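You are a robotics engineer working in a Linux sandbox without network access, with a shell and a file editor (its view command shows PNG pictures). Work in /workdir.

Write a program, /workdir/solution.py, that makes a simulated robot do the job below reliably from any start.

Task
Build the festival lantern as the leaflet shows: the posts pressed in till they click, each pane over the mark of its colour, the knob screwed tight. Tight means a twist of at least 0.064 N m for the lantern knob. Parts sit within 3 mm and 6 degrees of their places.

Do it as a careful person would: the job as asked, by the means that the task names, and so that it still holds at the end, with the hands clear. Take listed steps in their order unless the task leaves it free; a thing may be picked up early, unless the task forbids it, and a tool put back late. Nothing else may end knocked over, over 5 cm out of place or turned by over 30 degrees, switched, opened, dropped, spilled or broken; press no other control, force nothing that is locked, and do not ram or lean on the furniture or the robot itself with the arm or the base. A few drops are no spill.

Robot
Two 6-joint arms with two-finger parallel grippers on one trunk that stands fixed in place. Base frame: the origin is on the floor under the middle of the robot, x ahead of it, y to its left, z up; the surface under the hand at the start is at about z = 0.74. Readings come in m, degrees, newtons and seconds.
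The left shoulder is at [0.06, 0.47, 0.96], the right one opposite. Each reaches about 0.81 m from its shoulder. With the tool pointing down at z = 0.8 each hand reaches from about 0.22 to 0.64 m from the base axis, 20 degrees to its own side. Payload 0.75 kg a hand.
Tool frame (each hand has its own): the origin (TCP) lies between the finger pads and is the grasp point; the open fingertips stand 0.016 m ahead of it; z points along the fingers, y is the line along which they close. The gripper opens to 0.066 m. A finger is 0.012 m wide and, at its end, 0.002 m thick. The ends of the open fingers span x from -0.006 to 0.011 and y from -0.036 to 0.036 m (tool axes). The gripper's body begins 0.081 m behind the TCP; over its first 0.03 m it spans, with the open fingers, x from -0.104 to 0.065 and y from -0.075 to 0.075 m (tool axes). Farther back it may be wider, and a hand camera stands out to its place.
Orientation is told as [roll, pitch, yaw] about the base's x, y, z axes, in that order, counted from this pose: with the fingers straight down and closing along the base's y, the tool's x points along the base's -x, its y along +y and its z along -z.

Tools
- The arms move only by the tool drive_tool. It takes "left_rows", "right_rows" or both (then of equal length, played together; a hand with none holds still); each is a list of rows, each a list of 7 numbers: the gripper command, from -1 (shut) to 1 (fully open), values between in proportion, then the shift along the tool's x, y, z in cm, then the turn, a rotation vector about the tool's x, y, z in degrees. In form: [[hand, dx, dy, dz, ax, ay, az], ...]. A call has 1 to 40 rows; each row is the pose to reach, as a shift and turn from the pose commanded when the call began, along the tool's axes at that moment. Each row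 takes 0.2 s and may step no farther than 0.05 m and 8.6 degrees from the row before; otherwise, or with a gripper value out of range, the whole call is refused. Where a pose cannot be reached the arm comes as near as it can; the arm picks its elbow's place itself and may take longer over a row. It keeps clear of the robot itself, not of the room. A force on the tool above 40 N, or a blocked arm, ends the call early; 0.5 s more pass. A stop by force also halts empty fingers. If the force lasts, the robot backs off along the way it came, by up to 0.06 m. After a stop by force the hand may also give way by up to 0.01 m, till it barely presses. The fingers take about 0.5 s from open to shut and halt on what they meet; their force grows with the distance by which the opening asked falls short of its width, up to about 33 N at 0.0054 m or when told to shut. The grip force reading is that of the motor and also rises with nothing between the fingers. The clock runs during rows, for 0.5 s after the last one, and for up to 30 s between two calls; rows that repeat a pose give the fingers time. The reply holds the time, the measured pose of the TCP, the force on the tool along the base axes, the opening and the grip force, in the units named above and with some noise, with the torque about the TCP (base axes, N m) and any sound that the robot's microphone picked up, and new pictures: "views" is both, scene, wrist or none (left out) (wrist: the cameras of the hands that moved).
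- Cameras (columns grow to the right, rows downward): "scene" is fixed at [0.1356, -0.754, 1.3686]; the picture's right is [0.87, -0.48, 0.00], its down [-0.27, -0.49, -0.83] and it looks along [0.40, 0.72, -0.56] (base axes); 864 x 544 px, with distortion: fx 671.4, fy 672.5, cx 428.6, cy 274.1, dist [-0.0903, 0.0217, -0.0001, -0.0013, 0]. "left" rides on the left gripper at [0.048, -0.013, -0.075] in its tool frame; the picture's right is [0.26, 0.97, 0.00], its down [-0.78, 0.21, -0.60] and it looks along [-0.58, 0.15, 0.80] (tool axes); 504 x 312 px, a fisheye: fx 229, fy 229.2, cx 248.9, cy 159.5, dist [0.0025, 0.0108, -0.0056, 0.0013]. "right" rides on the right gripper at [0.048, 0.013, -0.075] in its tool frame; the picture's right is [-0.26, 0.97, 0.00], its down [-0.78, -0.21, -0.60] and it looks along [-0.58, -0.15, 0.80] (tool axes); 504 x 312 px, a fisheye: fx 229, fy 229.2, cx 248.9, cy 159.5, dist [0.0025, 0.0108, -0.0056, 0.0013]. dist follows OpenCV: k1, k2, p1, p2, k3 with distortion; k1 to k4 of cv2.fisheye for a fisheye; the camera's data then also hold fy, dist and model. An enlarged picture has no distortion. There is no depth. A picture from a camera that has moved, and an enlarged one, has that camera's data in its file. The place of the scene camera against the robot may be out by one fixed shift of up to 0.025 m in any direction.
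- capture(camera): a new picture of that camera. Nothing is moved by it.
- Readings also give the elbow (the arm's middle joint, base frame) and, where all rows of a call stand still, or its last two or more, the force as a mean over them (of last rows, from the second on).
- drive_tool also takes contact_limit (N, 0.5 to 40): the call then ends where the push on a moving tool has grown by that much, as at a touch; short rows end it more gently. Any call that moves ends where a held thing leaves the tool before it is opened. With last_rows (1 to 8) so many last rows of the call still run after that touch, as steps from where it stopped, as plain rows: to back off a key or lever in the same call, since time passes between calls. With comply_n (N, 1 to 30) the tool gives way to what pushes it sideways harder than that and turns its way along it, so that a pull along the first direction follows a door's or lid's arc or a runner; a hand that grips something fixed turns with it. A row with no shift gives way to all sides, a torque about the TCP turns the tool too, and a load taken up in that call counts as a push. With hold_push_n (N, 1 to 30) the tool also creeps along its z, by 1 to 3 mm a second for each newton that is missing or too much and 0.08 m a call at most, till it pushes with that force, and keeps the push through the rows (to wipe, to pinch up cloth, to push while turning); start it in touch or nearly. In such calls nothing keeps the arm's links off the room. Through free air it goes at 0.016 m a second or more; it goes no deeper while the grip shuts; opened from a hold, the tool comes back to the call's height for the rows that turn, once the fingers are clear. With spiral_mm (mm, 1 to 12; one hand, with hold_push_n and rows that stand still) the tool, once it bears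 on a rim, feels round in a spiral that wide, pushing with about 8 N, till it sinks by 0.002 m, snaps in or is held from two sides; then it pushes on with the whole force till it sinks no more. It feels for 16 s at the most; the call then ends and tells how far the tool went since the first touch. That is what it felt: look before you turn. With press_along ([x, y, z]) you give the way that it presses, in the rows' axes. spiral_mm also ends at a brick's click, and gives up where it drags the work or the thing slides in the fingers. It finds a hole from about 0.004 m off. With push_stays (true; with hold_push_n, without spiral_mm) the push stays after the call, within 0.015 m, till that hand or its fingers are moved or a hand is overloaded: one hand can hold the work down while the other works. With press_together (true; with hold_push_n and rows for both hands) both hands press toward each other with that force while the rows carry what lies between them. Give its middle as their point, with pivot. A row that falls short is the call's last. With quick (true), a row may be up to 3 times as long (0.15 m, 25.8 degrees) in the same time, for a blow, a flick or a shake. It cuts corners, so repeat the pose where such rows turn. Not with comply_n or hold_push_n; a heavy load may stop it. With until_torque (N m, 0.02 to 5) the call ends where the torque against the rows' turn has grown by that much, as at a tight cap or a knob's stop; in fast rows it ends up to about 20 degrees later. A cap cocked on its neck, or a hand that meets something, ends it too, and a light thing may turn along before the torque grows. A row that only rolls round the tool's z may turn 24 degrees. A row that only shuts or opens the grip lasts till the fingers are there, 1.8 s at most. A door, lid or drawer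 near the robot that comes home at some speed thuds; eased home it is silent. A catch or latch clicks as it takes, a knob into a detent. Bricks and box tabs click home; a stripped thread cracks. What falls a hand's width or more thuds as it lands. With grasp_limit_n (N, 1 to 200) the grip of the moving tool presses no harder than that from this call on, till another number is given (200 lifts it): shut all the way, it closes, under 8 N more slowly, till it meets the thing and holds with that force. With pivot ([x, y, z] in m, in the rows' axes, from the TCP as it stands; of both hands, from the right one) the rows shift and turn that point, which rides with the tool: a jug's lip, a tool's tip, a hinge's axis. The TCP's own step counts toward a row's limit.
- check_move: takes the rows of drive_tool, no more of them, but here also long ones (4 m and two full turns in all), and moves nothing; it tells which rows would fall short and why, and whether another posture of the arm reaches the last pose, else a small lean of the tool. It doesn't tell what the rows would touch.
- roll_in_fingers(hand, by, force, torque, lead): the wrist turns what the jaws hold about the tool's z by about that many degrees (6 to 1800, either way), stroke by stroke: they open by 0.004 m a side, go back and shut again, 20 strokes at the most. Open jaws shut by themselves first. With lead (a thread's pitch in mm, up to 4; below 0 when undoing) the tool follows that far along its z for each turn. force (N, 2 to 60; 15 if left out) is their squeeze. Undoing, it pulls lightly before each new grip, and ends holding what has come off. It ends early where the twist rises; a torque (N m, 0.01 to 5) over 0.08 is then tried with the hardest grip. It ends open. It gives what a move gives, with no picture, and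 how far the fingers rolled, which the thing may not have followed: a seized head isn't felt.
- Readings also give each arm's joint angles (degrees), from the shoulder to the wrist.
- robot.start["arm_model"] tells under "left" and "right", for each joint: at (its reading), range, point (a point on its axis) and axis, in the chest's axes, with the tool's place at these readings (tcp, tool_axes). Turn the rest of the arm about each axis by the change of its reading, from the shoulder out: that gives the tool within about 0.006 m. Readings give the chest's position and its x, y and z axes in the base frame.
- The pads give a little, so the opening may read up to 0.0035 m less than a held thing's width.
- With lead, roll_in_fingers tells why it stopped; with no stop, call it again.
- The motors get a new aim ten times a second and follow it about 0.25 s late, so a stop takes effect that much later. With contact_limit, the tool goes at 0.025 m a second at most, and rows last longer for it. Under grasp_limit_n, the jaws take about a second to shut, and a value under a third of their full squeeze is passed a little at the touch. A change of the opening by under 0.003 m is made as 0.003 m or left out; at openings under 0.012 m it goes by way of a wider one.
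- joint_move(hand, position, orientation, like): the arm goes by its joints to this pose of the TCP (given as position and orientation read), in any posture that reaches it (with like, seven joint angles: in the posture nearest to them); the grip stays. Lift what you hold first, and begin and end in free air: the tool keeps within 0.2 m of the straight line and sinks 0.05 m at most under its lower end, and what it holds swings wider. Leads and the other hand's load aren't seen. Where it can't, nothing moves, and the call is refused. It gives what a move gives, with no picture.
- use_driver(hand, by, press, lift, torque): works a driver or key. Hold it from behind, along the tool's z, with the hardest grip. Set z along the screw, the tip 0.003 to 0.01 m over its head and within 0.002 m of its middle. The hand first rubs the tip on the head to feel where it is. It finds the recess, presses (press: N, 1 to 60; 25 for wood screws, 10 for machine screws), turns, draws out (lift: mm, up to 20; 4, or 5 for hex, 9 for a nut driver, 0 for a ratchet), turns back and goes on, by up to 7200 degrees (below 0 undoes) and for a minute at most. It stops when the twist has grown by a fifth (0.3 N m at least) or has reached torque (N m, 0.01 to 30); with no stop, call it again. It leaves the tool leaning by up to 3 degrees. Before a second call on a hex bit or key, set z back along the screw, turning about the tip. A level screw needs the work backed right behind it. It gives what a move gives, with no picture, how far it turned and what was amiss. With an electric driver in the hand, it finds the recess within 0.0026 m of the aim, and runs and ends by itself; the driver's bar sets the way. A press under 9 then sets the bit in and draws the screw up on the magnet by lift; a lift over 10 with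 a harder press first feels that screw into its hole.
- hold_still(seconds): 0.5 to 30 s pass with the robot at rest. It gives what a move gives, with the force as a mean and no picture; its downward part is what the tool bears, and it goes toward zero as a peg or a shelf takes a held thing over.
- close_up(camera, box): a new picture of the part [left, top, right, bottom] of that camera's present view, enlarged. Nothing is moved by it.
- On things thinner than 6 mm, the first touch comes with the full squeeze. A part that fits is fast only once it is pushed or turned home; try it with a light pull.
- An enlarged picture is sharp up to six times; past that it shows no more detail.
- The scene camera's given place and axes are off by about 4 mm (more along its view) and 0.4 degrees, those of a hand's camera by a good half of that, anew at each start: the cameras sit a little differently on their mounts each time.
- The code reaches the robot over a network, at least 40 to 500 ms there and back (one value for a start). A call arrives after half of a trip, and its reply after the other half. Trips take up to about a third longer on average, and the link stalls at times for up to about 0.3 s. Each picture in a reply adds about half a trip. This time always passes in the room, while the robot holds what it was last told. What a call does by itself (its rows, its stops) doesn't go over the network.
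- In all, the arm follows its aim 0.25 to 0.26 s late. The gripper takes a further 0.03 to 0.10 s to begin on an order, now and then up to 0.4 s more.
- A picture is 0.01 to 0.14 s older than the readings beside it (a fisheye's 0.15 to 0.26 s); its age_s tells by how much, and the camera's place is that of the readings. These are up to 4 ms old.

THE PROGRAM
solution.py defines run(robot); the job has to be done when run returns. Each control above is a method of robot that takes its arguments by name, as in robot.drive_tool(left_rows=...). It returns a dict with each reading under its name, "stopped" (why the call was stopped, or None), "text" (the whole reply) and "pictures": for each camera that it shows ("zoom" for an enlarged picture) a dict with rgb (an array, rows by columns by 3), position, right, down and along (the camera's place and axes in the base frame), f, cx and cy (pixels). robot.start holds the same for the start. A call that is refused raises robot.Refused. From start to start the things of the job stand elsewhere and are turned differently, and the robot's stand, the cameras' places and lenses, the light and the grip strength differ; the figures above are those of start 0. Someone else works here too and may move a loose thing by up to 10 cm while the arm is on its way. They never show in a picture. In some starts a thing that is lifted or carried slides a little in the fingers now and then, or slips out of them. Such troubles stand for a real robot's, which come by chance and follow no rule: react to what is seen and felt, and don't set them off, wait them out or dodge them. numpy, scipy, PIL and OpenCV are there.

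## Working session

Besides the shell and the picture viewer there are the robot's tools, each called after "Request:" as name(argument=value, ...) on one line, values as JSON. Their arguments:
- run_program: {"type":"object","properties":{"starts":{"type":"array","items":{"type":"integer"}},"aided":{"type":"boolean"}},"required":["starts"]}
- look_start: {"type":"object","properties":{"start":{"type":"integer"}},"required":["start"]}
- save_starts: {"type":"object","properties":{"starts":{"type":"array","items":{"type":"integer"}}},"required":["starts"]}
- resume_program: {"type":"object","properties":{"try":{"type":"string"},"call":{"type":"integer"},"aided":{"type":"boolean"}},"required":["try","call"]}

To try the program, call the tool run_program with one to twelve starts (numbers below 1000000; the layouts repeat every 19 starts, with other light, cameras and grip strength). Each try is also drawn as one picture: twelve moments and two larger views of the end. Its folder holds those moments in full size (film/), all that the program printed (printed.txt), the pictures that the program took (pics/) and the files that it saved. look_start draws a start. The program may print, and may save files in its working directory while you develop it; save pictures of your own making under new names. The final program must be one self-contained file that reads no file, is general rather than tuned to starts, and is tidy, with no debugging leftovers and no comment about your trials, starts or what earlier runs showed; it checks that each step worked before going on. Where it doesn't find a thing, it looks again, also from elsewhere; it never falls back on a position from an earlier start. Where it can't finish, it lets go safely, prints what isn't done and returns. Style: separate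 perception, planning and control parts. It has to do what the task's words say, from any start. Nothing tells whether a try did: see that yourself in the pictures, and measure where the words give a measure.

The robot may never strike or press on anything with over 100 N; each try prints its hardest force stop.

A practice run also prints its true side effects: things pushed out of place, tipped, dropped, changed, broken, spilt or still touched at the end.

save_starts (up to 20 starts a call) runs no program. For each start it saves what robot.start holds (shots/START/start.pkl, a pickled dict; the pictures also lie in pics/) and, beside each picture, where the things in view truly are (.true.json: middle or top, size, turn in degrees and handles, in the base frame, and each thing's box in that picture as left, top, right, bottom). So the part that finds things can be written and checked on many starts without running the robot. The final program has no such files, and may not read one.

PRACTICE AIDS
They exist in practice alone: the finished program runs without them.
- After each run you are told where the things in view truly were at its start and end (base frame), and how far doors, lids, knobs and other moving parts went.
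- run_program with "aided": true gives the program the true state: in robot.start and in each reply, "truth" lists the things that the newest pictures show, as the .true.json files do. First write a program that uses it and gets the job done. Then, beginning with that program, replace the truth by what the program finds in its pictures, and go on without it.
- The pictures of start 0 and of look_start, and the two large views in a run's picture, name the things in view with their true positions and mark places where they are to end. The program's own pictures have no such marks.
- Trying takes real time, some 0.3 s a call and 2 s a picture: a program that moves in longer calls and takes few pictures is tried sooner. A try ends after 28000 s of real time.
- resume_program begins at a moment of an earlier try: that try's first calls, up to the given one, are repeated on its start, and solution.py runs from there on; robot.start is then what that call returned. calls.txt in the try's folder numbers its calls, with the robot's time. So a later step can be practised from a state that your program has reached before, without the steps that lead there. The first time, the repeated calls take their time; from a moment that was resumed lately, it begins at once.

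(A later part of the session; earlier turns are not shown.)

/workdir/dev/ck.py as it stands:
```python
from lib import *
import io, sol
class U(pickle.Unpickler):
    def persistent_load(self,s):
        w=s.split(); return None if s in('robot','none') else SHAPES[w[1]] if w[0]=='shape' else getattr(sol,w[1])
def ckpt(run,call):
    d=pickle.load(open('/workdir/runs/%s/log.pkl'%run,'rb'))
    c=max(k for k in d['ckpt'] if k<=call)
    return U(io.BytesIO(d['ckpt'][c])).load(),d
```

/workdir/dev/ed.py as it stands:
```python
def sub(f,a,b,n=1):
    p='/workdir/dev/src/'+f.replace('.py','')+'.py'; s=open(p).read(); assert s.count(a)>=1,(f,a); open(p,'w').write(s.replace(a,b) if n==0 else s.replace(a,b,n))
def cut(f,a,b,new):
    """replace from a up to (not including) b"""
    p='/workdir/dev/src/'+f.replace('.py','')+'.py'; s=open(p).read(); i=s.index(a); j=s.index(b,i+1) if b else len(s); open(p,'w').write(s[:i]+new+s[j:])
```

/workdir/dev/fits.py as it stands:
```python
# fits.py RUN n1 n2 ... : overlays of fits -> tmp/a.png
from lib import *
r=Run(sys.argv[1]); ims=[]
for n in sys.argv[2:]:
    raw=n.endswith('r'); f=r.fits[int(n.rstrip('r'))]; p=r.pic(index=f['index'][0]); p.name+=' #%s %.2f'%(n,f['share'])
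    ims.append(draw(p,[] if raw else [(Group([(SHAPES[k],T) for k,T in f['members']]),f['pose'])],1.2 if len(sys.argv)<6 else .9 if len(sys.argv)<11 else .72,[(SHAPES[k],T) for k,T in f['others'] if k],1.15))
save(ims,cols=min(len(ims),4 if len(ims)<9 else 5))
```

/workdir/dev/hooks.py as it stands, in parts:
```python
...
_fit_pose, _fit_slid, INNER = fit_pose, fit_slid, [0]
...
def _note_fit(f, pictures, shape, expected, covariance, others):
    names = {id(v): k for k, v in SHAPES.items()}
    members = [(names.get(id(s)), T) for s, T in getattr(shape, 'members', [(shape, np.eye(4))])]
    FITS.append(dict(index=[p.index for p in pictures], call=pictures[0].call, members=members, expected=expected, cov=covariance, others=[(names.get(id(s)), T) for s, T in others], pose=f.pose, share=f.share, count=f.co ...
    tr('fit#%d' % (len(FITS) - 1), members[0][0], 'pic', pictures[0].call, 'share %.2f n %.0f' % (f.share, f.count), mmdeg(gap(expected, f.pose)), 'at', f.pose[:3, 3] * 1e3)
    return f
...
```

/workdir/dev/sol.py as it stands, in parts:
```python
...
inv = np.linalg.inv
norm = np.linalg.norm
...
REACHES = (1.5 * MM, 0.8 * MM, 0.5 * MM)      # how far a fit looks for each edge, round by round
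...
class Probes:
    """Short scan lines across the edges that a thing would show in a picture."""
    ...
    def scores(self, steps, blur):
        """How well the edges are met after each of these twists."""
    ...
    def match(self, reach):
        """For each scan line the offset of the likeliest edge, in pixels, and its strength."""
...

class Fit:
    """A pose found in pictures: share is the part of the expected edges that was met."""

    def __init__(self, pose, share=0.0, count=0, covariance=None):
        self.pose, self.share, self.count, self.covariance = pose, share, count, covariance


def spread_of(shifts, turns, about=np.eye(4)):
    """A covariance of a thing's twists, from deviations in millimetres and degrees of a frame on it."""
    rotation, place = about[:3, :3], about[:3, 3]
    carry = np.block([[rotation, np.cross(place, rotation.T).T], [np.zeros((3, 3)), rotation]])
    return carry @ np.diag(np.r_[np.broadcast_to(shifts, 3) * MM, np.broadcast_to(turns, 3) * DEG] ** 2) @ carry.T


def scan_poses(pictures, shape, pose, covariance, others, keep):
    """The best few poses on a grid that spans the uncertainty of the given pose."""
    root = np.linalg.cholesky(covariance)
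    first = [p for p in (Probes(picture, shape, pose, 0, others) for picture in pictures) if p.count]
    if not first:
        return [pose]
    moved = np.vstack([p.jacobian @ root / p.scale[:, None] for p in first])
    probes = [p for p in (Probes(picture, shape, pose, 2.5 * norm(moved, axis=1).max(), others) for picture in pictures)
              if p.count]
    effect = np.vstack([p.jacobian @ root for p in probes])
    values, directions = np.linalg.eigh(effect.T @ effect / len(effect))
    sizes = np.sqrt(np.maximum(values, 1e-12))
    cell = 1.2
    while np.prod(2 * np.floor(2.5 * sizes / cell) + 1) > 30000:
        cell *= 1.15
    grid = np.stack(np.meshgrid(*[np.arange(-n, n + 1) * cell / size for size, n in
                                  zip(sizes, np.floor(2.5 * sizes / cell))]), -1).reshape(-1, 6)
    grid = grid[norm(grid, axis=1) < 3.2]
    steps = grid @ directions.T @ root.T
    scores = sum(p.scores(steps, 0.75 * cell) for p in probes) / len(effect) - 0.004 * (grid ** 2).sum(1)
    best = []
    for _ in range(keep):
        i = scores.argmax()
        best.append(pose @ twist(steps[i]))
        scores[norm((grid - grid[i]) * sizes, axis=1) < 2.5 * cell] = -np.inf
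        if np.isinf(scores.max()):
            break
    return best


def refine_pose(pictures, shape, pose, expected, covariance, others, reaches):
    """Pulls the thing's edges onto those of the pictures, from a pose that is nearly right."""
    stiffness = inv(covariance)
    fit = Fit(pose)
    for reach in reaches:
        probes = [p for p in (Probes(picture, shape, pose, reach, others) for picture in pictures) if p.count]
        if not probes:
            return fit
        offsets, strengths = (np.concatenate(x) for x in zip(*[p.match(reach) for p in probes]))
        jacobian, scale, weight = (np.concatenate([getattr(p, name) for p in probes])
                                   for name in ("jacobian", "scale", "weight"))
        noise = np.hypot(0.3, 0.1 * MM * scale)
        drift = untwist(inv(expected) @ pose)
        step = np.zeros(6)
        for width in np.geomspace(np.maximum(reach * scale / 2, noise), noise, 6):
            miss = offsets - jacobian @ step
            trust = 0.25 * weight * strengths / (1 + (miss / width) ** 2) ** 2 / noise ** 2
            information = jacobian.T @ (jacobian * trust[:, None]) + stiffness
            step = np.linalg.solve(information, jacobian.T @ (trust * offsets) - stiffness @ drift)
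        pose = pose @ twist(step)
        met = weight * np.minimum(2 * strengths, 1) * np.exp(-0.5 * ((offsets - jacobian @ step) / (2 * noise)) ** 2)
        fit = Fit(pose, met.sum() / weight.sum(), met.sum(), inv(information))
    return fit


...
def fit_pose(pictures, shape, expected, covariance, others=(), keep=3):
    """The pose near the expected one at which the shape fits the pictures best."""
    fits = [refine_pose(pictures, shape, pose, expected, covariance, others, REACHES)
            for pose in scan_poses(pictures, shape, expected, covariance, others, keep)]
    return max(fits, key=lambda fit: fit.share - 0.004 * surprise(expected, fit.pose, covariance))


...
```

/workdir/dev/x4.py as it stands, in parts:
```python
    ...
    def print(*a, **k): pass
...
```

```bash
cd /workdir && sed -n 271,530p dev/src/h_job.py
```

```text
        """Tells whether a pane that is still held stands between the middles of its two posts."""
        if not self.look.measure(arm, self.base, spread_of((3, 3, 1), (0.3, 0.3, 2))):
            return False
        corners = apply(inv(self.base.pose @ seat) @ pane.pose, [(-0.025, 0, 0.1), (0.025, 0, 0.1)])
        return np.abs(corners[:, 1]).max() < 4 * MM

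    def sits_right(self, arm, thing, seat, picture=None):
        """Tells whether a part is seen in its seat. If it is, it counts as part of the lantern from now on."""
        before = thing.pose, thing.holder
        thing.put(self.base.pose @ seat, self.base)
        picture = picture or self.look.close_up(arm, thing)
        seen = self.look.measure(arm, thing, loose_spread(thing.kind, (1, 1, 2), 1.5, 1), picture)
        seen = seen and (thing is not self.knob or looks_golden(picture, KNOB, thing.pose))
        miss = gap(self.base.pose @ seat, thing.pose)
        right = seen and norm(miss[:2]) < 3 * MM and abs(miss[2]) < 4 * MM and norm(miss[3:5]) < 4 * DEG
        thing.put(*((self.base.pose @ seat, self.base) if right else before))
        return right

    def check_seated(self, arm, thing, seat):
        if not self.sits_right(arm, thing, seat, self.find_lantern(arm)):
            raise Upset(f"the {thing.kind} does not sit right")

    def put_in(self, arm, thing):
        """Puts a held part in its seat and lets go of it."""
        handling = thing.handling
        for miss in MISSES:
            self.seat = seat = self.line_up(arm, thing, self.seat)
            aside = turn(UP * (bearing(self.base.position - arm.chain.shoulder) - yaw_of(self.base.pose))) @ miss
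            if self.lower(arm, thing, shift(*aside) @ seat):
                break
            arm.rise(handling.depth + handling.watch - self.height(thing, seat), free=False)
        else:
            raise Trouble(f"the {thing.kind} does not go in")
        rise = rise_over(thing, inv(thing.local)) + 0.01
        thing.put(self.base.pose @ seat, self.base)
        self.release(arm, handling.opening, rise)
        self.check_seated(arm, thing, seat)

    def mount(self, side, thing, seat):
        """Takes a part and puts it in its seat, which is given in the base's frame. Goes on where a setback left it."""
        if thing is not self.part:
            self.part, self.seat = thing, seat
        if thing.holder is not self.base:
            shoulder = self.arms[side].chain.shoulder
            farther = norm(self.base.position - shoulder) > norm(self.place + UP * BASE_HEIGHT - shoulder) + 0.015
            self.arrange_lantern(12 * MM if farther else np.inf, 16 * DEG if thing.kind == "pane" else np.inf)
            arm = self.call(side)
            if thing.holder is not arm:
                self.take(arm, thing, self.seat)
            self.put_in(arm, thing)
        self.part = None

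    # ---- the parts

    def set_candle(self):
        self.mount("right", self.candle, shift(z=-RECESS))

    def set_post(self):
        """Puts the next post in the empty socket that is farthest from the left arm."""
        if self.part is None:
            self.last_post, self.clicks = self.world.on(self.rack, "post")[0], self.count_clicks()
        taken = [post.local[:3, 3] for post in self.world.on(self.base, "post") if post is not self.last_post]
        empty = [seat for seat in map(socket_pose, range(6)) if all(norm(seat[:3, 3] - place) > 0.02 for place in taken)]
        shoulder = self.arms["left"].chain.shoulder
        self.mount("left", self.last_post, max(empty, key=lambda seat: norm((self.base.pose @ seat)[:3, 3] - shoulder)))

    def count_clicks(self):
        return sum(arm.clicks for arm in self.arms.values())

    def press_post(self):
        """Presses the last post till it clicks, with the fingertips round its pin and on its shoulder."""
        post, opening = self.last_post, 13 * MM
        seat, clearance = post.local, Clearance(self.world, opening, ignore=[post])
        home = self.count_clicks() > self.clicks
        for _ in range(3):
            if home:
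                return
            options = [(*choose_touch(arm.chain, clearance, post, PIN_GRIPS), arm.side) for arm in self.arms.values()]
            _, grip, side = min(options, key=lambda option: option[0] + (option[2] != self.side))
            if grip is None:
                raise Trouble("the post is out of reach")
            arm = self.call(side)
            self.grasp(arm, post, grip, opening, rise_over(post, grip))
            home = arm.grips(8 * MM) and self.press_home(arm, post, seat)
            self.release(arm, 30 * MM, rise_over(post, grip) + 0.01)
            self.check_seated(arm, post, seat)
        if not home:
            raise Trouble("the post does not click")

    def press_home(self, arm, post, seat):
        """Presses ever harder till the post clicks. Its peg has play, so the wrist turns back any twist on the way.

        Tells whether the click was heard or, after the hardest push, the post is seen to have sunk home.
        """
        start = arm.eased_aim()
        for force in PRESS_FORCES:
            twisted = wrap(yaw_of(post.local) - yaw_of(seat))
            if abs(twisted) > 1.2 * DEG:
                start[ROLL] += twisted * arm.roll_sense
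            arm.bear_down(FINGERTIP, force, start)
            if self.count_clicks() > self.clicks:
                break
            if not self.look.measure(arm, post, loose_spread("post", 1.5, 2.5)):
                post.local = seat
        arm.relax()
        return self.count_clicks() > self.clicks or seat[2, 3] - post.local[2, 3] > CLICK_TRAVEL / 2

    def set_pane(self):
        """Fills the three bays that face the left arm; then the lantern is turned half round for the other three."""
        count = sum(pane is not self.part for pane in self.world.on(self.base, "pane"))
        front = self.first_bay + 3 * (count // 3)
        bay = (front + (0, 1, -1)[count % 3]) % 6
        if count == 3 and self.part is None:
            self.front = front
            self.arrange_lantern(12 * MM, 12 * DEG)
        self.mount("left", self.part or next(pane for pane in self.world.on(self.rack, "pane") if pane.colour == MARK_COLOURS[bay]),
                   bay_pose(bay))

    def set_ring(self):
        self.mount("right", self.ring, shift(z=POST_BODY))

    def set_dome(self):
        self.mount("right", self.dome, shift(z=POST_BODY + RING_HEIGHT - SPIGOT))

    def set_knob(self):
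        self.mount("right", self.knob, self.dome.local @ shift(z=THREAD_TOP))

    def knob_gap(self, arm):
        """Measures how far the knob still stands over the dome's neck."""
        self.find_lantern(arm)
        self.knob.local[:2, 3] = self.dome.local[:2, 3]
        picture = arm.close_up(apply(self.knob.pose, KNOB.corners), 25)
        if not self.look.measure(arm, self.knob, spread_of((1, 1, 1.5), (0.3, 0.3, 0.05)), picture):
            raise Upset("the knob is not on the dome")
        return self.knob.local[2, 3] - self.dome.local[2, 3] - NECK_TOP

    def tighten_knob(self):
        """Screws the knob on stroke by stroke. Bearing down keeps the dome from turning with it."""
        arm, handling = self.call("right"), HANDLING["knob"]
        postures = (arm.chain.joints(self.knob.pose @ grip) for grip in handling.grips)
        q = min((q for q in postures if q is not None), key=lambda q: q[ROLL], default=None)
        if q is None:
            raise Trouble("the knob is out of reach")
        grip = inv(self.knob.pose) @ arm.chain.pose(q)
        self.grasp(arm, self.knob, grip, handling.opening, rise_over(self.knob, grip))
        stops, force, least = 0, 9.0, np.inf
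        for _ in range(16):
            if not arm.grips(handling.width):
                raise Upset("the fingers missed the knob")
            stops = stops + 1 if arm.screw(force, KNOB_TORQUE, (4 if stops else 15) * DEG) else 0
            arm.move_fingers(handling.opening)
            arm.roll(-ROLL_END, 22 * DEG)
            space = self.knob_gap(arm)
            if stops > 1 and space < 2.8 * MM:
                return self.release(arm, handling.opening, rise_over(self.knob, grip))
            if not stops and space > least - 0.2 * MM:
                force = min(force + 1.5, 14)
            least = min(least, space)
            middle = (self.knob.pose @ grip)[:3, 3]
            arm.settle(np.zeros(3), middle, 1.2 * MM, 3)
            if abs(arm.pose[2, 3] - middle[2]) > 1.5 * MM:
                arm.sink(np.zeros(3), middle)
            arm.move_fingers(0)
        raise Trouble("the knob does not come tight")

    def clear_hands(self):
        for arm in self.arms.values():
            self.look.park(arm)

    # ---- setbacks

    def take_stock(self):
        """Lifts the hand that was at work, and finds the lantern and the part again."""
        arm, part = self.arms[self.side], self.part
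        last = None if part is None else part.pose
        held = part is not None and part.holder in self.arms.values() and part.holder.grips(part.handling.width)
        if part is not None and not held and part.holder is not self.base:
            part.put(NOWHERE)
        if not self.world.on(arm) and arm.grip < -0.99:
            arm.move_fingers(min(arm.opening + 0.02, FULL_OPENING))
        self.look.withdraw(arm, 0.03)
        if self.place is None:
            return
        self.look.view(arm, self.base.position, 0.3, 0, 10)
        if not self.look.measure(arm, self.base, spread_of((3, 3, 1), (0.3, 0.3, 3))):
            self.look.search(arm, [self.base], [self.base.position])
        if part is not None and not held:
            self.find_part(arm, part, last)

    def find_part(self, arm, part, last):
        """Looks for the part in its seat, and then where it came from."""
        if part.home is not None:
            middle = apply(self.base.pose @ self.seat, part.shape.corners.mean(0))
            votes = [self.sits_right(arm, part, self.seat) for _ in self.look.circle(arm, middle, 0.2)]
            if sum(votes) > len(votes) / 2:
                return
            part.put(NOWHERE)
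        if part.kind in LOOSE_KINDS:
            self.look.search(arm, [self.tray], [self.tray.position])
            self.look.search(arm, [part], [last[:3, 3]], toppled=part.kind in RESTING_TILTS)
        else:
            self.look.find_in_rack(self.call("left"), self.rack, part)

    def work(self):
        """Takes the steps in their order. After a setback it takes stock and tries the step again."""
        setbacks = 0
        while self.steps:
            try:
                if setbacks:
                    self.take_stock()
                getattr(self, self.steps[0][1])()
            except Upset:
                setbacks += 1
                if setbacks > MOST_SETBACKS:
                    raise
            else:
                self.steps.pop(0)
                setbacks = 0

    def set_down(self, arm, thing):
        """Lowers a held part to where it came from or, failing that, onto what is under it."""
        target = thing.home @ inv(thing.local)
        try:
            self.look.withdraw(arm)
            self.look.go(arm, arm.chain.joints(shift(z=thing.handling.lift) @ target))
        except Upset:
            clearance = self.look.clearance(arm)
            target = next(pose for pose in (shift(z=-drop * MM) @ arm.pose for drop in itertools.count(0, 2))
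                          if clearance(pose) < 2 * MM)
        height = max(arm.pose[2, 3] - target[2, 3], 0)
        for left in np.linspace(height, 0, int(height / (8 * MM)) + 2)[1:]:
            arm.slide(shift(z=left) @ target, 3 * MM, free=False)
            if arm.pose[2, 3] - target[2, 3] > left + 3 * MM:
                return

    def give_up(self):
        """Sets down what is held, opens the hands and takes them out of the way."""
        for arm in sorted(self.arms.values(), key=lambda arm: arm.side != self.side):
            for thing in self.world.on(arm):
                with contextlib.suppress(Trouble, self.robot.Refused):
                    self.set_down(arm, thing)
                thing.put(thing.pose)
            with contextlib.suppress(Trouble, self.robot.Refused):
                arm.move_fingers(min(arm.opening + 0.02, FULL_OPENING))
                self.look.withdraw(arm, 0.03)
                self.look.park(arm)


def run(robot):
    job = Job(robot)
    try:
        job.work()
    except Exception as trouble:
        print(f"Stopped at {job.steps[0][0]}: {trouble}.")
        print("Not done:", ", ".join(name for name, _ in job.steps))
        job.give_up()
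    else:
        print("The lantern is built and its knob is tight.")
```

```bash
cd /workdir
cat dev/ed.py; cat dev/hooks.py; grep -n "fit_pose\|refine_pose\|scan_poses" dev/src/*.py dev/fits.py dev/lib.py dev/ck.py | cut -c1-170; cat dev/src/*.py | awk '{n=length($0); if(n>120)a++; if(n>130)b++; if(n>m)m=n} END{print a,b,m}'; python3 -m pyflakes --version; python3 -m pycodestyle --version; python3 -m black --version
```

```text
def sub(f,a,b,n=1):
    p='/workdir/dev/src/'+f.replace('.py','')+'.py'; s=open(p).read(); assert s.count(a)>=1,(f,a); open(p,'w').write(s.replace(a,b) if n==0 else s.replace(a,b,n))
def cut(f,a,b,new):
    """replace from a up to (not including) b"""
    p='/workdir/dev/src/'+f.replace('.py','')+'.py'; s=open(p).read(); i=s.index(a); j=s.index(b,i+1) if b else len(s); open(p,'w').write(s[:i]+new+s[j:])


# ---------------------------------------------------------------- development hooks
import pickle, time, traceback, sys, types, io, base64, zlib
np.set_printoptions(suppress=True, precision=1, linewidth=200)
LOG = []; PICS = []; MOVES = []; NOTES = []; FITS = []; CKPT = {}; TRACE = []; DEPTH = [0]; CALL0 = [0]; EVENTS = []
def ncall(): return CALL0[0] + len(LOG) - 1
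def tr(*a):
    TRACE.append('%4d %5.0f ' % (ncall(), ROBOT.t) + ' ' * DEPTH[0] + ' '.join(str(x) for x in a))
def mmdeg(g): return np.r_[g[:3] * 1e3, g[3:] / DEG]
def _strip(r):
    r = dict(r); r['pictures'] = {c: {k: v for k, v in p.items() if k != 'rgb'} for c, p in r.get('pictures', {}).items()}; return r
class Rec:
    def __init__(s, robot):
        s.r = robot; s.start = robot.start; s.Refused = robot.Refused; s.real = {}; s.t = robot.start.get('t', 0); s.truth = robot.start.get('truth')
        LOG.append(('start', {}, _strip(robot.start)))
    def __getattr__(s, name):
        f = getattr(s.r, name)
        def g(**k):
            t0 = time.time()
            try: r = f(**k)
            except s.Refused as e:
                tr('REFUSED', name, e); raise
            s.real[name] = s.real.get(name, 0) + time.time() - t0
            LOG.append((name, k, _strip(r))); s.t = r.get('t', s.t); s.truth = r.get('truth', s.truth)
            odd = {a: b for a, b in r.items() if not a.startswith(('left_', 'right_', 'chest', 'text', 'truth', 'pictures', 'arm_model', 'mean force')) and a != 't' and 'allow a turn' not in a and b is not None and name not in ('capture', 'close_up')}
            if odd: tr('!', name, str(odd.get('stopped') or '')[:200], str({a: b for a, b in odd.items() if 'stopped' not in a})[:200])
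            return r
        return g
_as_picture = Arm.as_picture
def _as_picture2(self, data):
    p = _as_picture(self, data); p.index = len(PICS); p.call = ncall(); p.tool = self.pose
    PICS.append(dict(side=self.side, pose=p.pose, tool=p.tool, q=p.q, opening=self.opening, call=ncall(), f=data['f'], cx=data['cx'], cy=data['cy'], position=np.array(data['position'])))
    return p
Arm.as_picture = _as_picture2
_creep = Arm.creep
def _creep2(self, path, *a, **k):
    q0 = self.q.copy(); lag = self.lag.copy(); aim0 = self.aim.copy(); r = _creep(self, path, *a, **k)
    MOVES.append(dict(side=self.side, q0=q0, aim0=aim0, path=np.array(path), q=self.q.copy(), aim=self.aim.copy(), lag=lag, stopped=r, call=ncall(), k=k, a=a))
    tr('creep', len(path), 'miss', mmdeg(gap(self.chain.pose(path[-1]), self.pose)), 'F', np.array(self.reply[self.side + '_force']), 'op %.1f' % (self.opening * 1e3))
    return r
Arm.creep = _creep2
_fit_pose, _fit_slid, INNER = fit_pose, fit_slid, [0]
def fit_slid(picture, shape, expected, covariance, others, slides):
    INNER[0] = 1; f = _fit_slid(picture, shape, expected, covariance, others, slides); INNER[0] = 0
    return _note_fit(f, [picture], shape, expected, covariance, others)
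def fit_pose(pictures, shape, expected, covariance, others=(), keep=3):
    f = _fit_pose(pictures, shape, expected, covariance, others, keep)
    return f if INNER[0] else _note_fit(f, pictures, shape, expected, covariance, others)
def _note_fit(f, pictures, shape, expected, covariance, others):
    names = {id(v): k for k, v in SHAPES.items()}
    members = [(names.get(id(s)), T) for s, T in getattr(shape, 'members', [(shape, np.eye(4))])]
    FITS.append(dict(index=[p.index for p in pictures], call=pictures[0].call, members=members, expected=expected, cov=covariance, others=[(names.get(id(s)), T) for s, T in others], pose=f.pose, share=f.share, count=f.count))
    tr('fit#%d' % (len(FITS) - 1), members[0][0], 'pic', pictures[0].call, 'share %.2f n %.0f' % (f.share, f.count), mmdeg(gap(expected, f.pose)), 'at', f.pose[:3, 3] * 1e3)
    return f
def _show(x):
    if isinstance(x, Thing): return x.kind
    if isinstance(x, Arm): return x.side
    if isinstance(x, (str, bool, np.bool_)): return str(x)
    if isinstance(x, float): return '%.4f' % x
    return ''
def _wrap(cls, name, after=None):
    f = getattr(cls, name, None)
    if f is None: return
    def g(self, *a, **k):
        if after is None: tr('>', name, *[s for s in map(_show, a) if s])
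        DEPTH[0] += 1; n = len(LOG)
        try: r = f(self, *a, **k)
        except Trouble as e:
            if not getattr(e, 'told', 0): e.told = 1; tr('RAISE', type(e).__name__, e); EVENTS.append('%d:%s' % (ncall(), e))
            raise
        finally: DEPTH[0] -= 1
        if after: tr(name, after(self, r, len(LOG) - n, *a))
        elif _show(r): tr('<', name, _show(r))
        return r
    setattr(cls, name, g)
for _n in [n for n, v in vars(Job).items() if callable(v) and not n.startswith('_') and n not in ('height', 'emptiest', 'work', 'find_lantern', 'measure_held', 'release', 'call', 'count_clicks', 'turn_to_face', 'arrange_lantern')]: _wrap(Job, _n)
for _n in ('search', 'calibrate', 'read_colours', 'park', 'recognise'): _wrap(Lookout, _n)
_wrap(Arm, 'settle', lambda s, r, n, *a: 'miss %.2f calls %d wl %.2f q %s' % (r * 1e3, n, s.wrist_lag / DEG, (s.q / DEG).round()))
_wrap(Arm, 'sink', lambda s, r, n, tip, goal: '%s F %s' % ((apply(s.pose, tip) - goal) * 1e3, np.array(s.reply[s.side + '_force'])))
_wrap(Arm, 'press', lambda s, r, n, *a: 'clicks %s calls %d' % (s.clicks, n))
_wrap(Arm, 'bear_down', lambda s, r, n, *a: '%.0f at %s F %s op %.1f' % (a[1], s.pose[:3, 3] * 1e3, np.array(s.reply[s.side + '_force']), s.opening * 1e3))
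_wrap(Arm, 'move_fingers', lambda s, r, n, *a: 'op %.1f f %.0f' % (s.opening * 1e3, s.reply[s.side + '_grasp_force']))
_wrap(Arm, 'screw', lambda s, r, n, *a: '%s force %.1f q %.0f z %.1f' % (r, a[0], s.q[5] / DEG, s.pose[2, 3] * 1e3))
_wrap(Job, 'height', lambda s, r, n, *a: '%.1f' % (r * 1e3))
_wrap(Lookout, 'go', lambda s, r, n, arm, q: '%s %s' % (arm.pose[:3, 3] * 1e3, (q / DEG).round()))
class _P(pickle.Pickler):
    def persistent_id(self, o):
        if isinstance(o, Rec): return 'robot'
        if isinstance(o, Shape): return 'shape ' + next(k for k, v in SHAPES.items() if v is o)
        if isinstance(o, Picture): return 'none'
        if isinstance(o, type) and o.__module__ == Job.__module__: return 'class ' + o.__name__
class _U(pickle.Unpickler):
    def persistent_load(self, s):
        w = s.split(); return ROBOT if s == 'robot' else None if s == 'none' else SHAPES[w[1]] if w[0] == 'shape' else globals()[w[1]]
def checkpoint(job, name):
    for a in job.arms.values(): a.reply = _strip(a.reply)
    b = io.BytesIO(); _P(b).dump(job); CKPT[ncall()] = b.getvalue(); tr('CKPT', name)
class _Steps(list):
    def pop(self, i):
        r = list.pop(self, i); JOB.steps = list(self); checkpoint(JOB, r[0]); JOB.steps = self; return r
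_init = Job.__init__
def _init2(self, robot):
    globals()['JOB'] = self
    if 'RESUME' in globals() and robot.start['t'] > 1:
        one = min(RESUME, key=lambda r: abs(r[2] - robot.start['t']))
        CALL0[0] = one[0]; old = _U(io.BytesIO(zlib.decompress(base64.b64decode(one[1])))).load(); self.__dict__.update(old.__dict__)
        self.look.table_pictures = []
    else: _init(self, robot)
    if 'prepare' in globals(): prepare(self)
    self.steps = _Steps(self.steps)
Job.__init__ = _init2
_work = Job.work
def _work2(self):
    try: _work(self)
    except Exception: tr(traceback.format_exc()); raise
Job.work = _work2
_run = run
def run(robot):
    robot = Rec(robot); t0 = time.time(); globals()['ROBOT'] = robot
    try:
        (globals().get('experiment') or _run)(robot)
    except Exception:
        print(traceback.format_exc()[-130:]); tr(traceback.format_exc())
    finally:
        if 'JOB' in globals(): NOTES.append(('cal', {s: (a.chain.offsets, a.chain.mount) for s, a in JOB.arms.items()})); print('left to do', len(JOB.steps), EVENTS[:8])
        pickle.dump(dict(log=LOG, pics=PICS, moves=MOVES, notes=NOTES, fits=FITS, ckpt=CKPT), open('log.pkl', 'wb')); open('trace.txt', 'w').write('\n'.join(TRACE) + '\n')
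        print('real %.0f s' % (time.time() - t0), 'pics', len(PICS), 'cpu %.0f' % time.process_time())
dev/src/c_vision.py:141:def scan_poses(pictures, shape, pose, covariance, others, keep):
dev/src/c_vision.py:171:def refine_pose(pictures, shape, pose, expected, covariance, others, reaches):
dev/src/c_vision.py:202:def fit_pose(pictures, shape, expected, covariance, others=(), keep=3):
dev/src/c_vision.py:204:    fits = [refine_pose(pictures, shape, pose, expected, covariance, others, REACHES)
dev/src/c_vision.py:205:            for pose in scan_poses(pictures, shape, expected, covariance, others, keep)]
dev/src/c_vision.py:210:    """Like fit_pose, but follows a thing that lies far out, or that has slid along its own z by one of these lengths."""
dev/src/c_vision.py:211:    fit = fit_pose([picture], shape, expected, covariance, others)
dev/src/c_vision.py:215:        expected, again = fit.pose, fit_pose([picture], shape, fit.pose, covariance, others)
dev/src/c_vision.py:222:        other = refine_pose([picture], shape, start, start, covariance, others, REACHES)
dev/src/g_look.py:123:            fits = [fit_pose([picture], thing.shape, place @ rest, spread, others, 1) for picture in pictures]
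dev/src/g_look.py:166:        fit = fit_pose([picture], BASE, pose, spread_of((3, 3, 10), 3), [(ROBOT_PLATE, np.eye(4))])
30 7 145
python3.13: No module named pyflakes
python3.13: No module named pycodestyle
python3.13: No module named black
```

```bash
cd /workdir && cp -r dev/src dev/src_036 && cd dev && cat > /tmp/e1.py <<'EOF'
import sys; sys.path.insert(0, '/workdir/dev')
from ed import *
cut('c_vision', 'def scan_poses(', '    values, directions = np.linalg.eigh', '''def scan_poses(picture, shape, pose, covariance, others, keep):
    """The best few poses on a grid that spans the uncertainty of the given pose."""
    root = np.linalg.cholesky(covariance)
    probes = Probes(picture, shape, pose, 0, others)
    if not probes.count:
        return [pose]
    effect = probes.jacobian @ root
    probes = Probes(picture, shape, pose, 2.5 * norm(effect / probes.scale[:, None], axis=1).max(), others)
''')
sub('c_vision', 'scores = sum(p.scores(steps, 0.75 * cell) for p in probes) / len(effect)', 'scores = probes.scores(steps, 0.75 * cell) / probes.count')
cut('c_vision', 'def refine_pose(', '        noise = np.hypot(0.3', '''def refine_pose(picture, shape, pose, expected, covariance, others):
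    """Pulls the thing's edges onto those of the picture, from a pose that is nearly right."""
    stiffness = inv(covariance)
    fit = Fit(pose)
    for reach in REACHES:
        probes = Probes(picture, shape, pose, reach, others)
        if not probes.count:
            return fit
        offsets, strengths = probes.match(reach)
        jacobian, scale, weight = probes.jacobian, probes.scale, probes.weight
''')
sub('c_vision', 'fit = Fit(pose, met.sum() / weight.sum(), met.sum(), inv(information))', 'fit = Fit(pose, met.sum() / weight.sum(), met.sum())')
cut('c_vision', 'class Fit:', 'def spread_of', '''class Fit:
    """A pose found in a picture, with the share and the count of the expected edge points that were met."""

    def __init__(self, pose, share=0.0, count=0):
        self.pose, self.share, self.count = pose, share, count


''')
cut('c_vision', 'def fit_pose(', '    return max(fits, key=lambda fit: fit.share - 0.004', '''def fit_pose(picture, shape, expected, covariance, others, keep=3):
    """The pose near the expected one at which the shape fits the picture best. The others may hide parts of it."""
    fits = [refine_pose(picture, shape, pose, expected, covariance, others)
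            for pose in scan_poses(picture, shape, expected, covariance, others, keep)]
''')
sub('c_vision', 'fit_pose([picture], ', 'fit_pose(picture, ', 0)
sub('g_look', 'fit_pose([picture], ', 'fit_pose(picture, ', 0)
sub('c_vision', 'refine_pose([picture], shape, start, start, covariance, others, REACHES)', 'refine_pose(picture, shape, start, start, covariance, others)')
s = open('/workdir/dev/hooks.py').read()
s = s.replace('''def fit_pose(pictures, shape, expected, covariance, others=(), keep=3):
    f = _fit_pose(pictures, shape, expected, covariance, others, keep)
    return f if INNER[0] else _note_fit(f, pictures, shape''', '''def fit_pose(picture, shape, expected, covariance, others=(), keep=3):
    f = _fit_pose(picture, shape, expected, covariance, others, keep)
    return f if INNER[0] else _note_fit(f, [picture], shape''')
open('/workdir/dev/hooks.py', 'w').write(s)
EOF
grep -n "\.covariance" src/*.py; python3 /tmp/e1.py; cat src/*.py > sol.py
cat > unused.py <<'EOF'
import ast, re, sys, collections
src = open('/workdir/dev/sol.py').read(); tree = ast.parse(src)
loads = collections.Counter(); stores = collections.Counter()
for n in ast.walk(tree):
    if isinstance(n, ast.Name): (loads if isinstance(n.ctx, ast.Load) else stores)[n.id] += 1
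    elif isinstance(n, ast.Attribute): (loads if isinstance(n.ctx, ast.Load) else stores)[n.attr] += 1
    elif isinstance(n, (ast.FunctionDef, ast.ClassDef)): stores[n.name] += 1
print('never read:', [k for k in stores if not loads[k] and not k.startswith('_')])
for f in ast.walk(tree):
    if isinstance(f, ast.FunctionDef):
        used = {n.id for n in ast.walk(f) if isinstance(n, ast.Name) and isinstance(n.ctx, ast.Load)}
        made = {n.id for n in ast.walk(f) if isinstance(n, ast.Name) and isinstance(n.ctx, ast.Store)} | {a.arg for a in f.args.args}
        if made - used - {'_', 'self'}: print(f.name, made - used - {'_', 'self'})
EOF
python3 unused.py; grep -n '.\{121,\}' src/*.py
```

```text
src/c_vision.py:131:        self.pose, self.share, self.count, self.covariance = pose, share, count, covariance
never read: ['run', 'survey', 'fetch_base', 'set_candle', 'set_post', 'press_post', 'set_pane', 'set_ring', 'set_dome', 'set_knob', 'tighten_knob', 'clear_hands']
haul {'cost'}
src/b_shapes.py:203:                       ([(12, 0), (12, 14.5), (11, 16), (4.6, 20.5)], [(4.6, 20.5), (3.3, 25.5), (0.3, 28)])], step=1.5 * MM)
src/b_shapes.py:233:    lying = [turn(UP * yaw * DEG) @ turn((0, tilt * DEG, 0)) for tilt in RESTING_TILTS[kind] for yaw in range(0, 360, 24)]
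src/b_shapes.py:272:                  *[(height, box([0], (-235, -225, -217, 217, 225, 235), [0]) * MM, -0.15) for height in (25, 100, 180)],
src/b_shapes.py:275:    "base": Pattern([("pink", 22, marks(0, 3), 0.5), ("pink", 22, marks(1, 2, 4, 5), -0.5), ("pink", 22, band(0, 40), -0.5),
src/b_shapes.py:276:                     ("teal", 22, marks(2, 5), 0.5), ("teal", 22, marks(0, 1, 3, 4), -0.5), ("teal", 22, band(0, 40), -0.5)], np.pi),
src/b_shapes.py:277:    "ring": Pattern([("wood", 23, band(52, 78, 6), 1), ("wood", 23, band(0, 34), -0.6), ("wood", 23, band(84, 96, 6), -0.6)], 60 * DEG, 4 * DEG),
src/b_shapes.py:292:PART_PATCHES = {"post": ("dark", band(0, 6), (30, 95), 1), "pane": (PANE_COLOURS, patch((-22, 22), (0, 0)), (45, 95), 1),
src/b_shapes.py:308:    patches += [(*key, np.vstack([points for points, _ in spot]), sum(weight for _, weight in spot)) for key, spot in spots.items()]
src/c_vision.py:25:        return self.centre + self.focal * rays[..., :2] / off * angle * (1 + a2 * (k1 + a2 * (k2 + a2 * (k3 + a2 * k4))))
src/c_vision.py:100:        self.quality = self.peaks * self.response * np.sqrt(self.steepness / (self.steepness.max(1, keepdims=True) + 1e-6))
src/c_vision.py:207:    """Like fit_pose, but follows a thing that lies far out, or that has slid along its own z by one of these lengths."""
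src/d_chain.py:101:        return q + np.linalg.solve(jac.T @ jac + np.eye(6) / (0.05 * DEG) ** 2, jac.T @ (gap(pose, read_pose) * weights))
src/e_world.py:76:        parts = [(Solid(np.vstack([solid.corners + (0, side * opening / 2, 0) for opening in np.ravel(openings)])), np.eye(4))
src/e_world.py:180:        self.width, self.opening, self.depth, self.lift, self.watch = np.array([width, opening, depth, lift, watch]) * MM
src/e_world.py:188:    "pane": Handling(turned([grip for tilt in (0, 12, -12, 24, -24) for grip in grips_at((tilt / 3, 0, 92), [0], [tilt])],
src/e_world.py:234:    return (max(52 - degrees[2], 0) / 14) ** 2 + (max(40 - degrees[4], 0) / 18) ** 2 + (degrees[3] / 45) ** 2 + (degrees[5] / 130) ** 2
src/e_world.py:357:    cost = (2 * np.maximum(away(right) - 0.525, 0) + np.maximum(away(left) - 0.55, 0) + np.maximum(0.29 - GRID[..., 0], 0)
src/e_world.py:367:    """The way that the middle one of three bays is to face. Far out, the hand only reaches bays that stand obliquely."""
src/f_arm.py:65:        reply = self.robot.drive_tool(**{f"{self.side}_rows": [[self.grip, *map(float, row)] for row in rows]}, **options)
src/g_look.py:133:        places = [self.world.on_tray(pose, 0) for score, pose in spot([wide], PATTERNS[thing.kind], 2) if score > 0.6 * least_score]
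src/h_job.py:29:        self.posts = [self.world.add("post", upright((RACK_PITCH * k, 0, 0.019), 30 * DEG), self.rack) for k in range(6)]
src/h_job.py:30:        self.panes = [self.world.add("pane", upright((RACK_PITCH * k, 0.12, TRAY_FLOOR), 90 * DEG), self.rack) for k in range(6)]
src/h_job.py:31:        self.steps = [("looking over the table", "survey"), ("drawing the base near", "fetch_base"), ("the candle", "set_candle"),
src/h_job.py:33:                      *[("a pane", "set_pane")] * 6, ("the ring", "set_ring"), ("the dome", "set_dome"), ("the knob", "set_knob"),
src/h_job.py:62:        self.front = self.first_bay = min((k for k in range(6) if MARK_COLOURS[k] == "orange"), key=lambda k: abs(self.turn_to_face(k)))
src/h_job.py:71:        return wrap(choose_facing(self.arms["left"].chain, self.place) - yaw_of(self.base.pose) - bearing(bay_pose(bay)[:3, 3]))
src/h_job.py:88:            options = [(*choose_haul(arm.chain, clearance, grips, haul_poses(self.base.pose, move * share, angle * share)),
src/h_job.py:133:        if not self.look.measure(arm, thing, loose_spread(thing.kind, shifts, tilt=0.3 if thing is self.base else 1.5), picture):
src/h_job.py:333:        empty = [seat for seat in map(socket_pose, range(6)) if all(norm(seat[:3, 3] - place) > 0.02 for place in taken)]
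src/h_job.py:386:        self.mount("left", self.part or next(pane for pane in self.world.on(self.rack, "pane") if pane.colour == MARK_COLOURS[bay]),
```

```bash
cd /workdir/dev && cat fits.py | head -50; ls ../runs/035_start165 ../runs/035_start165/pics | head -20; sed -n 1,40p lib.py
```

```text
# fits.py RUN n1 n2 ... : overlays of fits -> tmp/a.png
from lib import *
r=Run(sys.argv[1]); ims=[]
for n in sys.argv[2:]:
    raw=n.endswith('r'); f=r.fits[int(n.rstrip('r'))]; p=r.pic(index=f['index'][0]); p.name+=' #%s %.2f'%(n,f['share'])
    ims.append(draw(p,[] if raw else [(Group([(SHAPES[k],T) for k,T in f['members']]),f['pose'])],1.2 if len(sys.argv)<6 else .9 if len(sys.argv)<11 else .72,[(SHAPES[k],T) for k,T in f['others'] if k],1.15))
save(ims,cols=min(len(ims),4 if len(ims)<9 else 5))
../runs/035_start165:
calls.txt
film
film.png
log.pkl
pics
printed.txt
solution.py
trace.txt

../runs/035_start165/pics:
000_left.json
000_left.png
000_right.json
000_right.png
000_scene.json
000_scene.png
005_right.json
005_right.png
007_right.json
import pickle,json,glob,os,sys,time
from sol import *
np.set_printoptions(suppress=True,precision=2,linewidth=200)
class Fake: pass
class Run:
    def __init__(s,folder,recal=False):
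        s.folder=folder if os.path.isdir(folder) else '/workdir/runs/'+folder
        d=pickle.load(open(s.folder+'/log.pkl','rb')); s.log,s.meta,s.moves,s.notes,s.fits=d['log'],d['pics'],d['moves'],d['notes'],d.get('fits')
        s.files=[f for f in sorted(glob.glob(s.folder+'/pics/*.png'),key=lambda f:int(os.path.basename(f).split('_')[0])) if not os.path.basename(f).startswith('000_')]
        st=dict(s.log[0][2])
        if 'arm_model' not in st or 'left' not in st['pictures'] or 'right' not in st['pictures']: st=pickle.load(open('/workdir/shots/%d/start.pkl'%(int(s.folder.split('start')[-1].split('_')[0])%19),'rb'))
        for c in st['pictures']: st['pictures'][c]['rgb']=np.zeros((312,504,3))
        r=Fake(); r.start=st; s.arms={k:Arm(r,k) for k in ('left','right')}
        s.recal=recal
        for n in s.notes:
            if isinstance(n[0],str) and n[0]=='cal':
                for k,(o,m) in n[1].items(): s.arms[k].chain.offsets,s.arms[k].chain.mount=o,m
        s.byfile={}
        js=[json.load(open(f[:-4]+'.json')) for f in s.files]; j=0
        for m in s.meta:
            for k in range(j,len(js)):
                if abs(js[k]['f']-m['f'])<1e-6 and abs(js[k]['cx']-m['cx'])<1e-6 and norm(np.array(js[k]['position'])-m['position'])<1e-6:
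                    m['file']=s.files[k]; m['json']=js[k]; j=k+1; s.byfile[int(os.path.basename(s.files[k]).split('_')[0])]=m; break
    def pic(s,n=None,index=None):
        m=s.byfile[n] if index is None else s.meta[index]; d=dict(m['json']); d['rgb']=cv2.imread(m['file'])[...,::-1].copy(); a=s.arms[m['side']]
        tool=a.chain.pose(m['q']) if s.recal else m['tool']
        p=Picture(d,tool@a.chain.mount if s.recal else m['pose'],a.fingers(tool,m['opening'])); p.q,p.tool,p.opening,p.name=m['q'],tool,m['opening'],os.path.basename(m['file']); return p
def ray(p,uv):
    m=(np.array(uv,float)-p.lens.centre)/p.lens.focal
    if p.lens.fisheye is not None:
        m=least_squares(lambda a:p.lens.project(np.r_[unit(a)*np.sin(norm(a)),np.cos(norm(a))])-uv,m).x
        return p.pose[:3,:3]@np.r_[unit(m)*np.sin(norm(m)),np.cos(norm(m))]
    return unit(p.pose[:3,:3]@np.r_[m,1])
def on_z(p,uv,z):
    d=ray(p,uv); return p.eye+d*(z-p.eye[2])/d[2]
def tri(obs):
    A=0;b=0
    for p,uv in obs:
        d=ray(p,uv); M=np.eye(3)-np.outer(d,d); A=A+M; b=b+M@p.eye
    x=np.linalg.solve(A,b); return x,[round(norm(np.cross(x-p.eye,ray(p,uv)))*1e3,2) for p,uv in obs]
```

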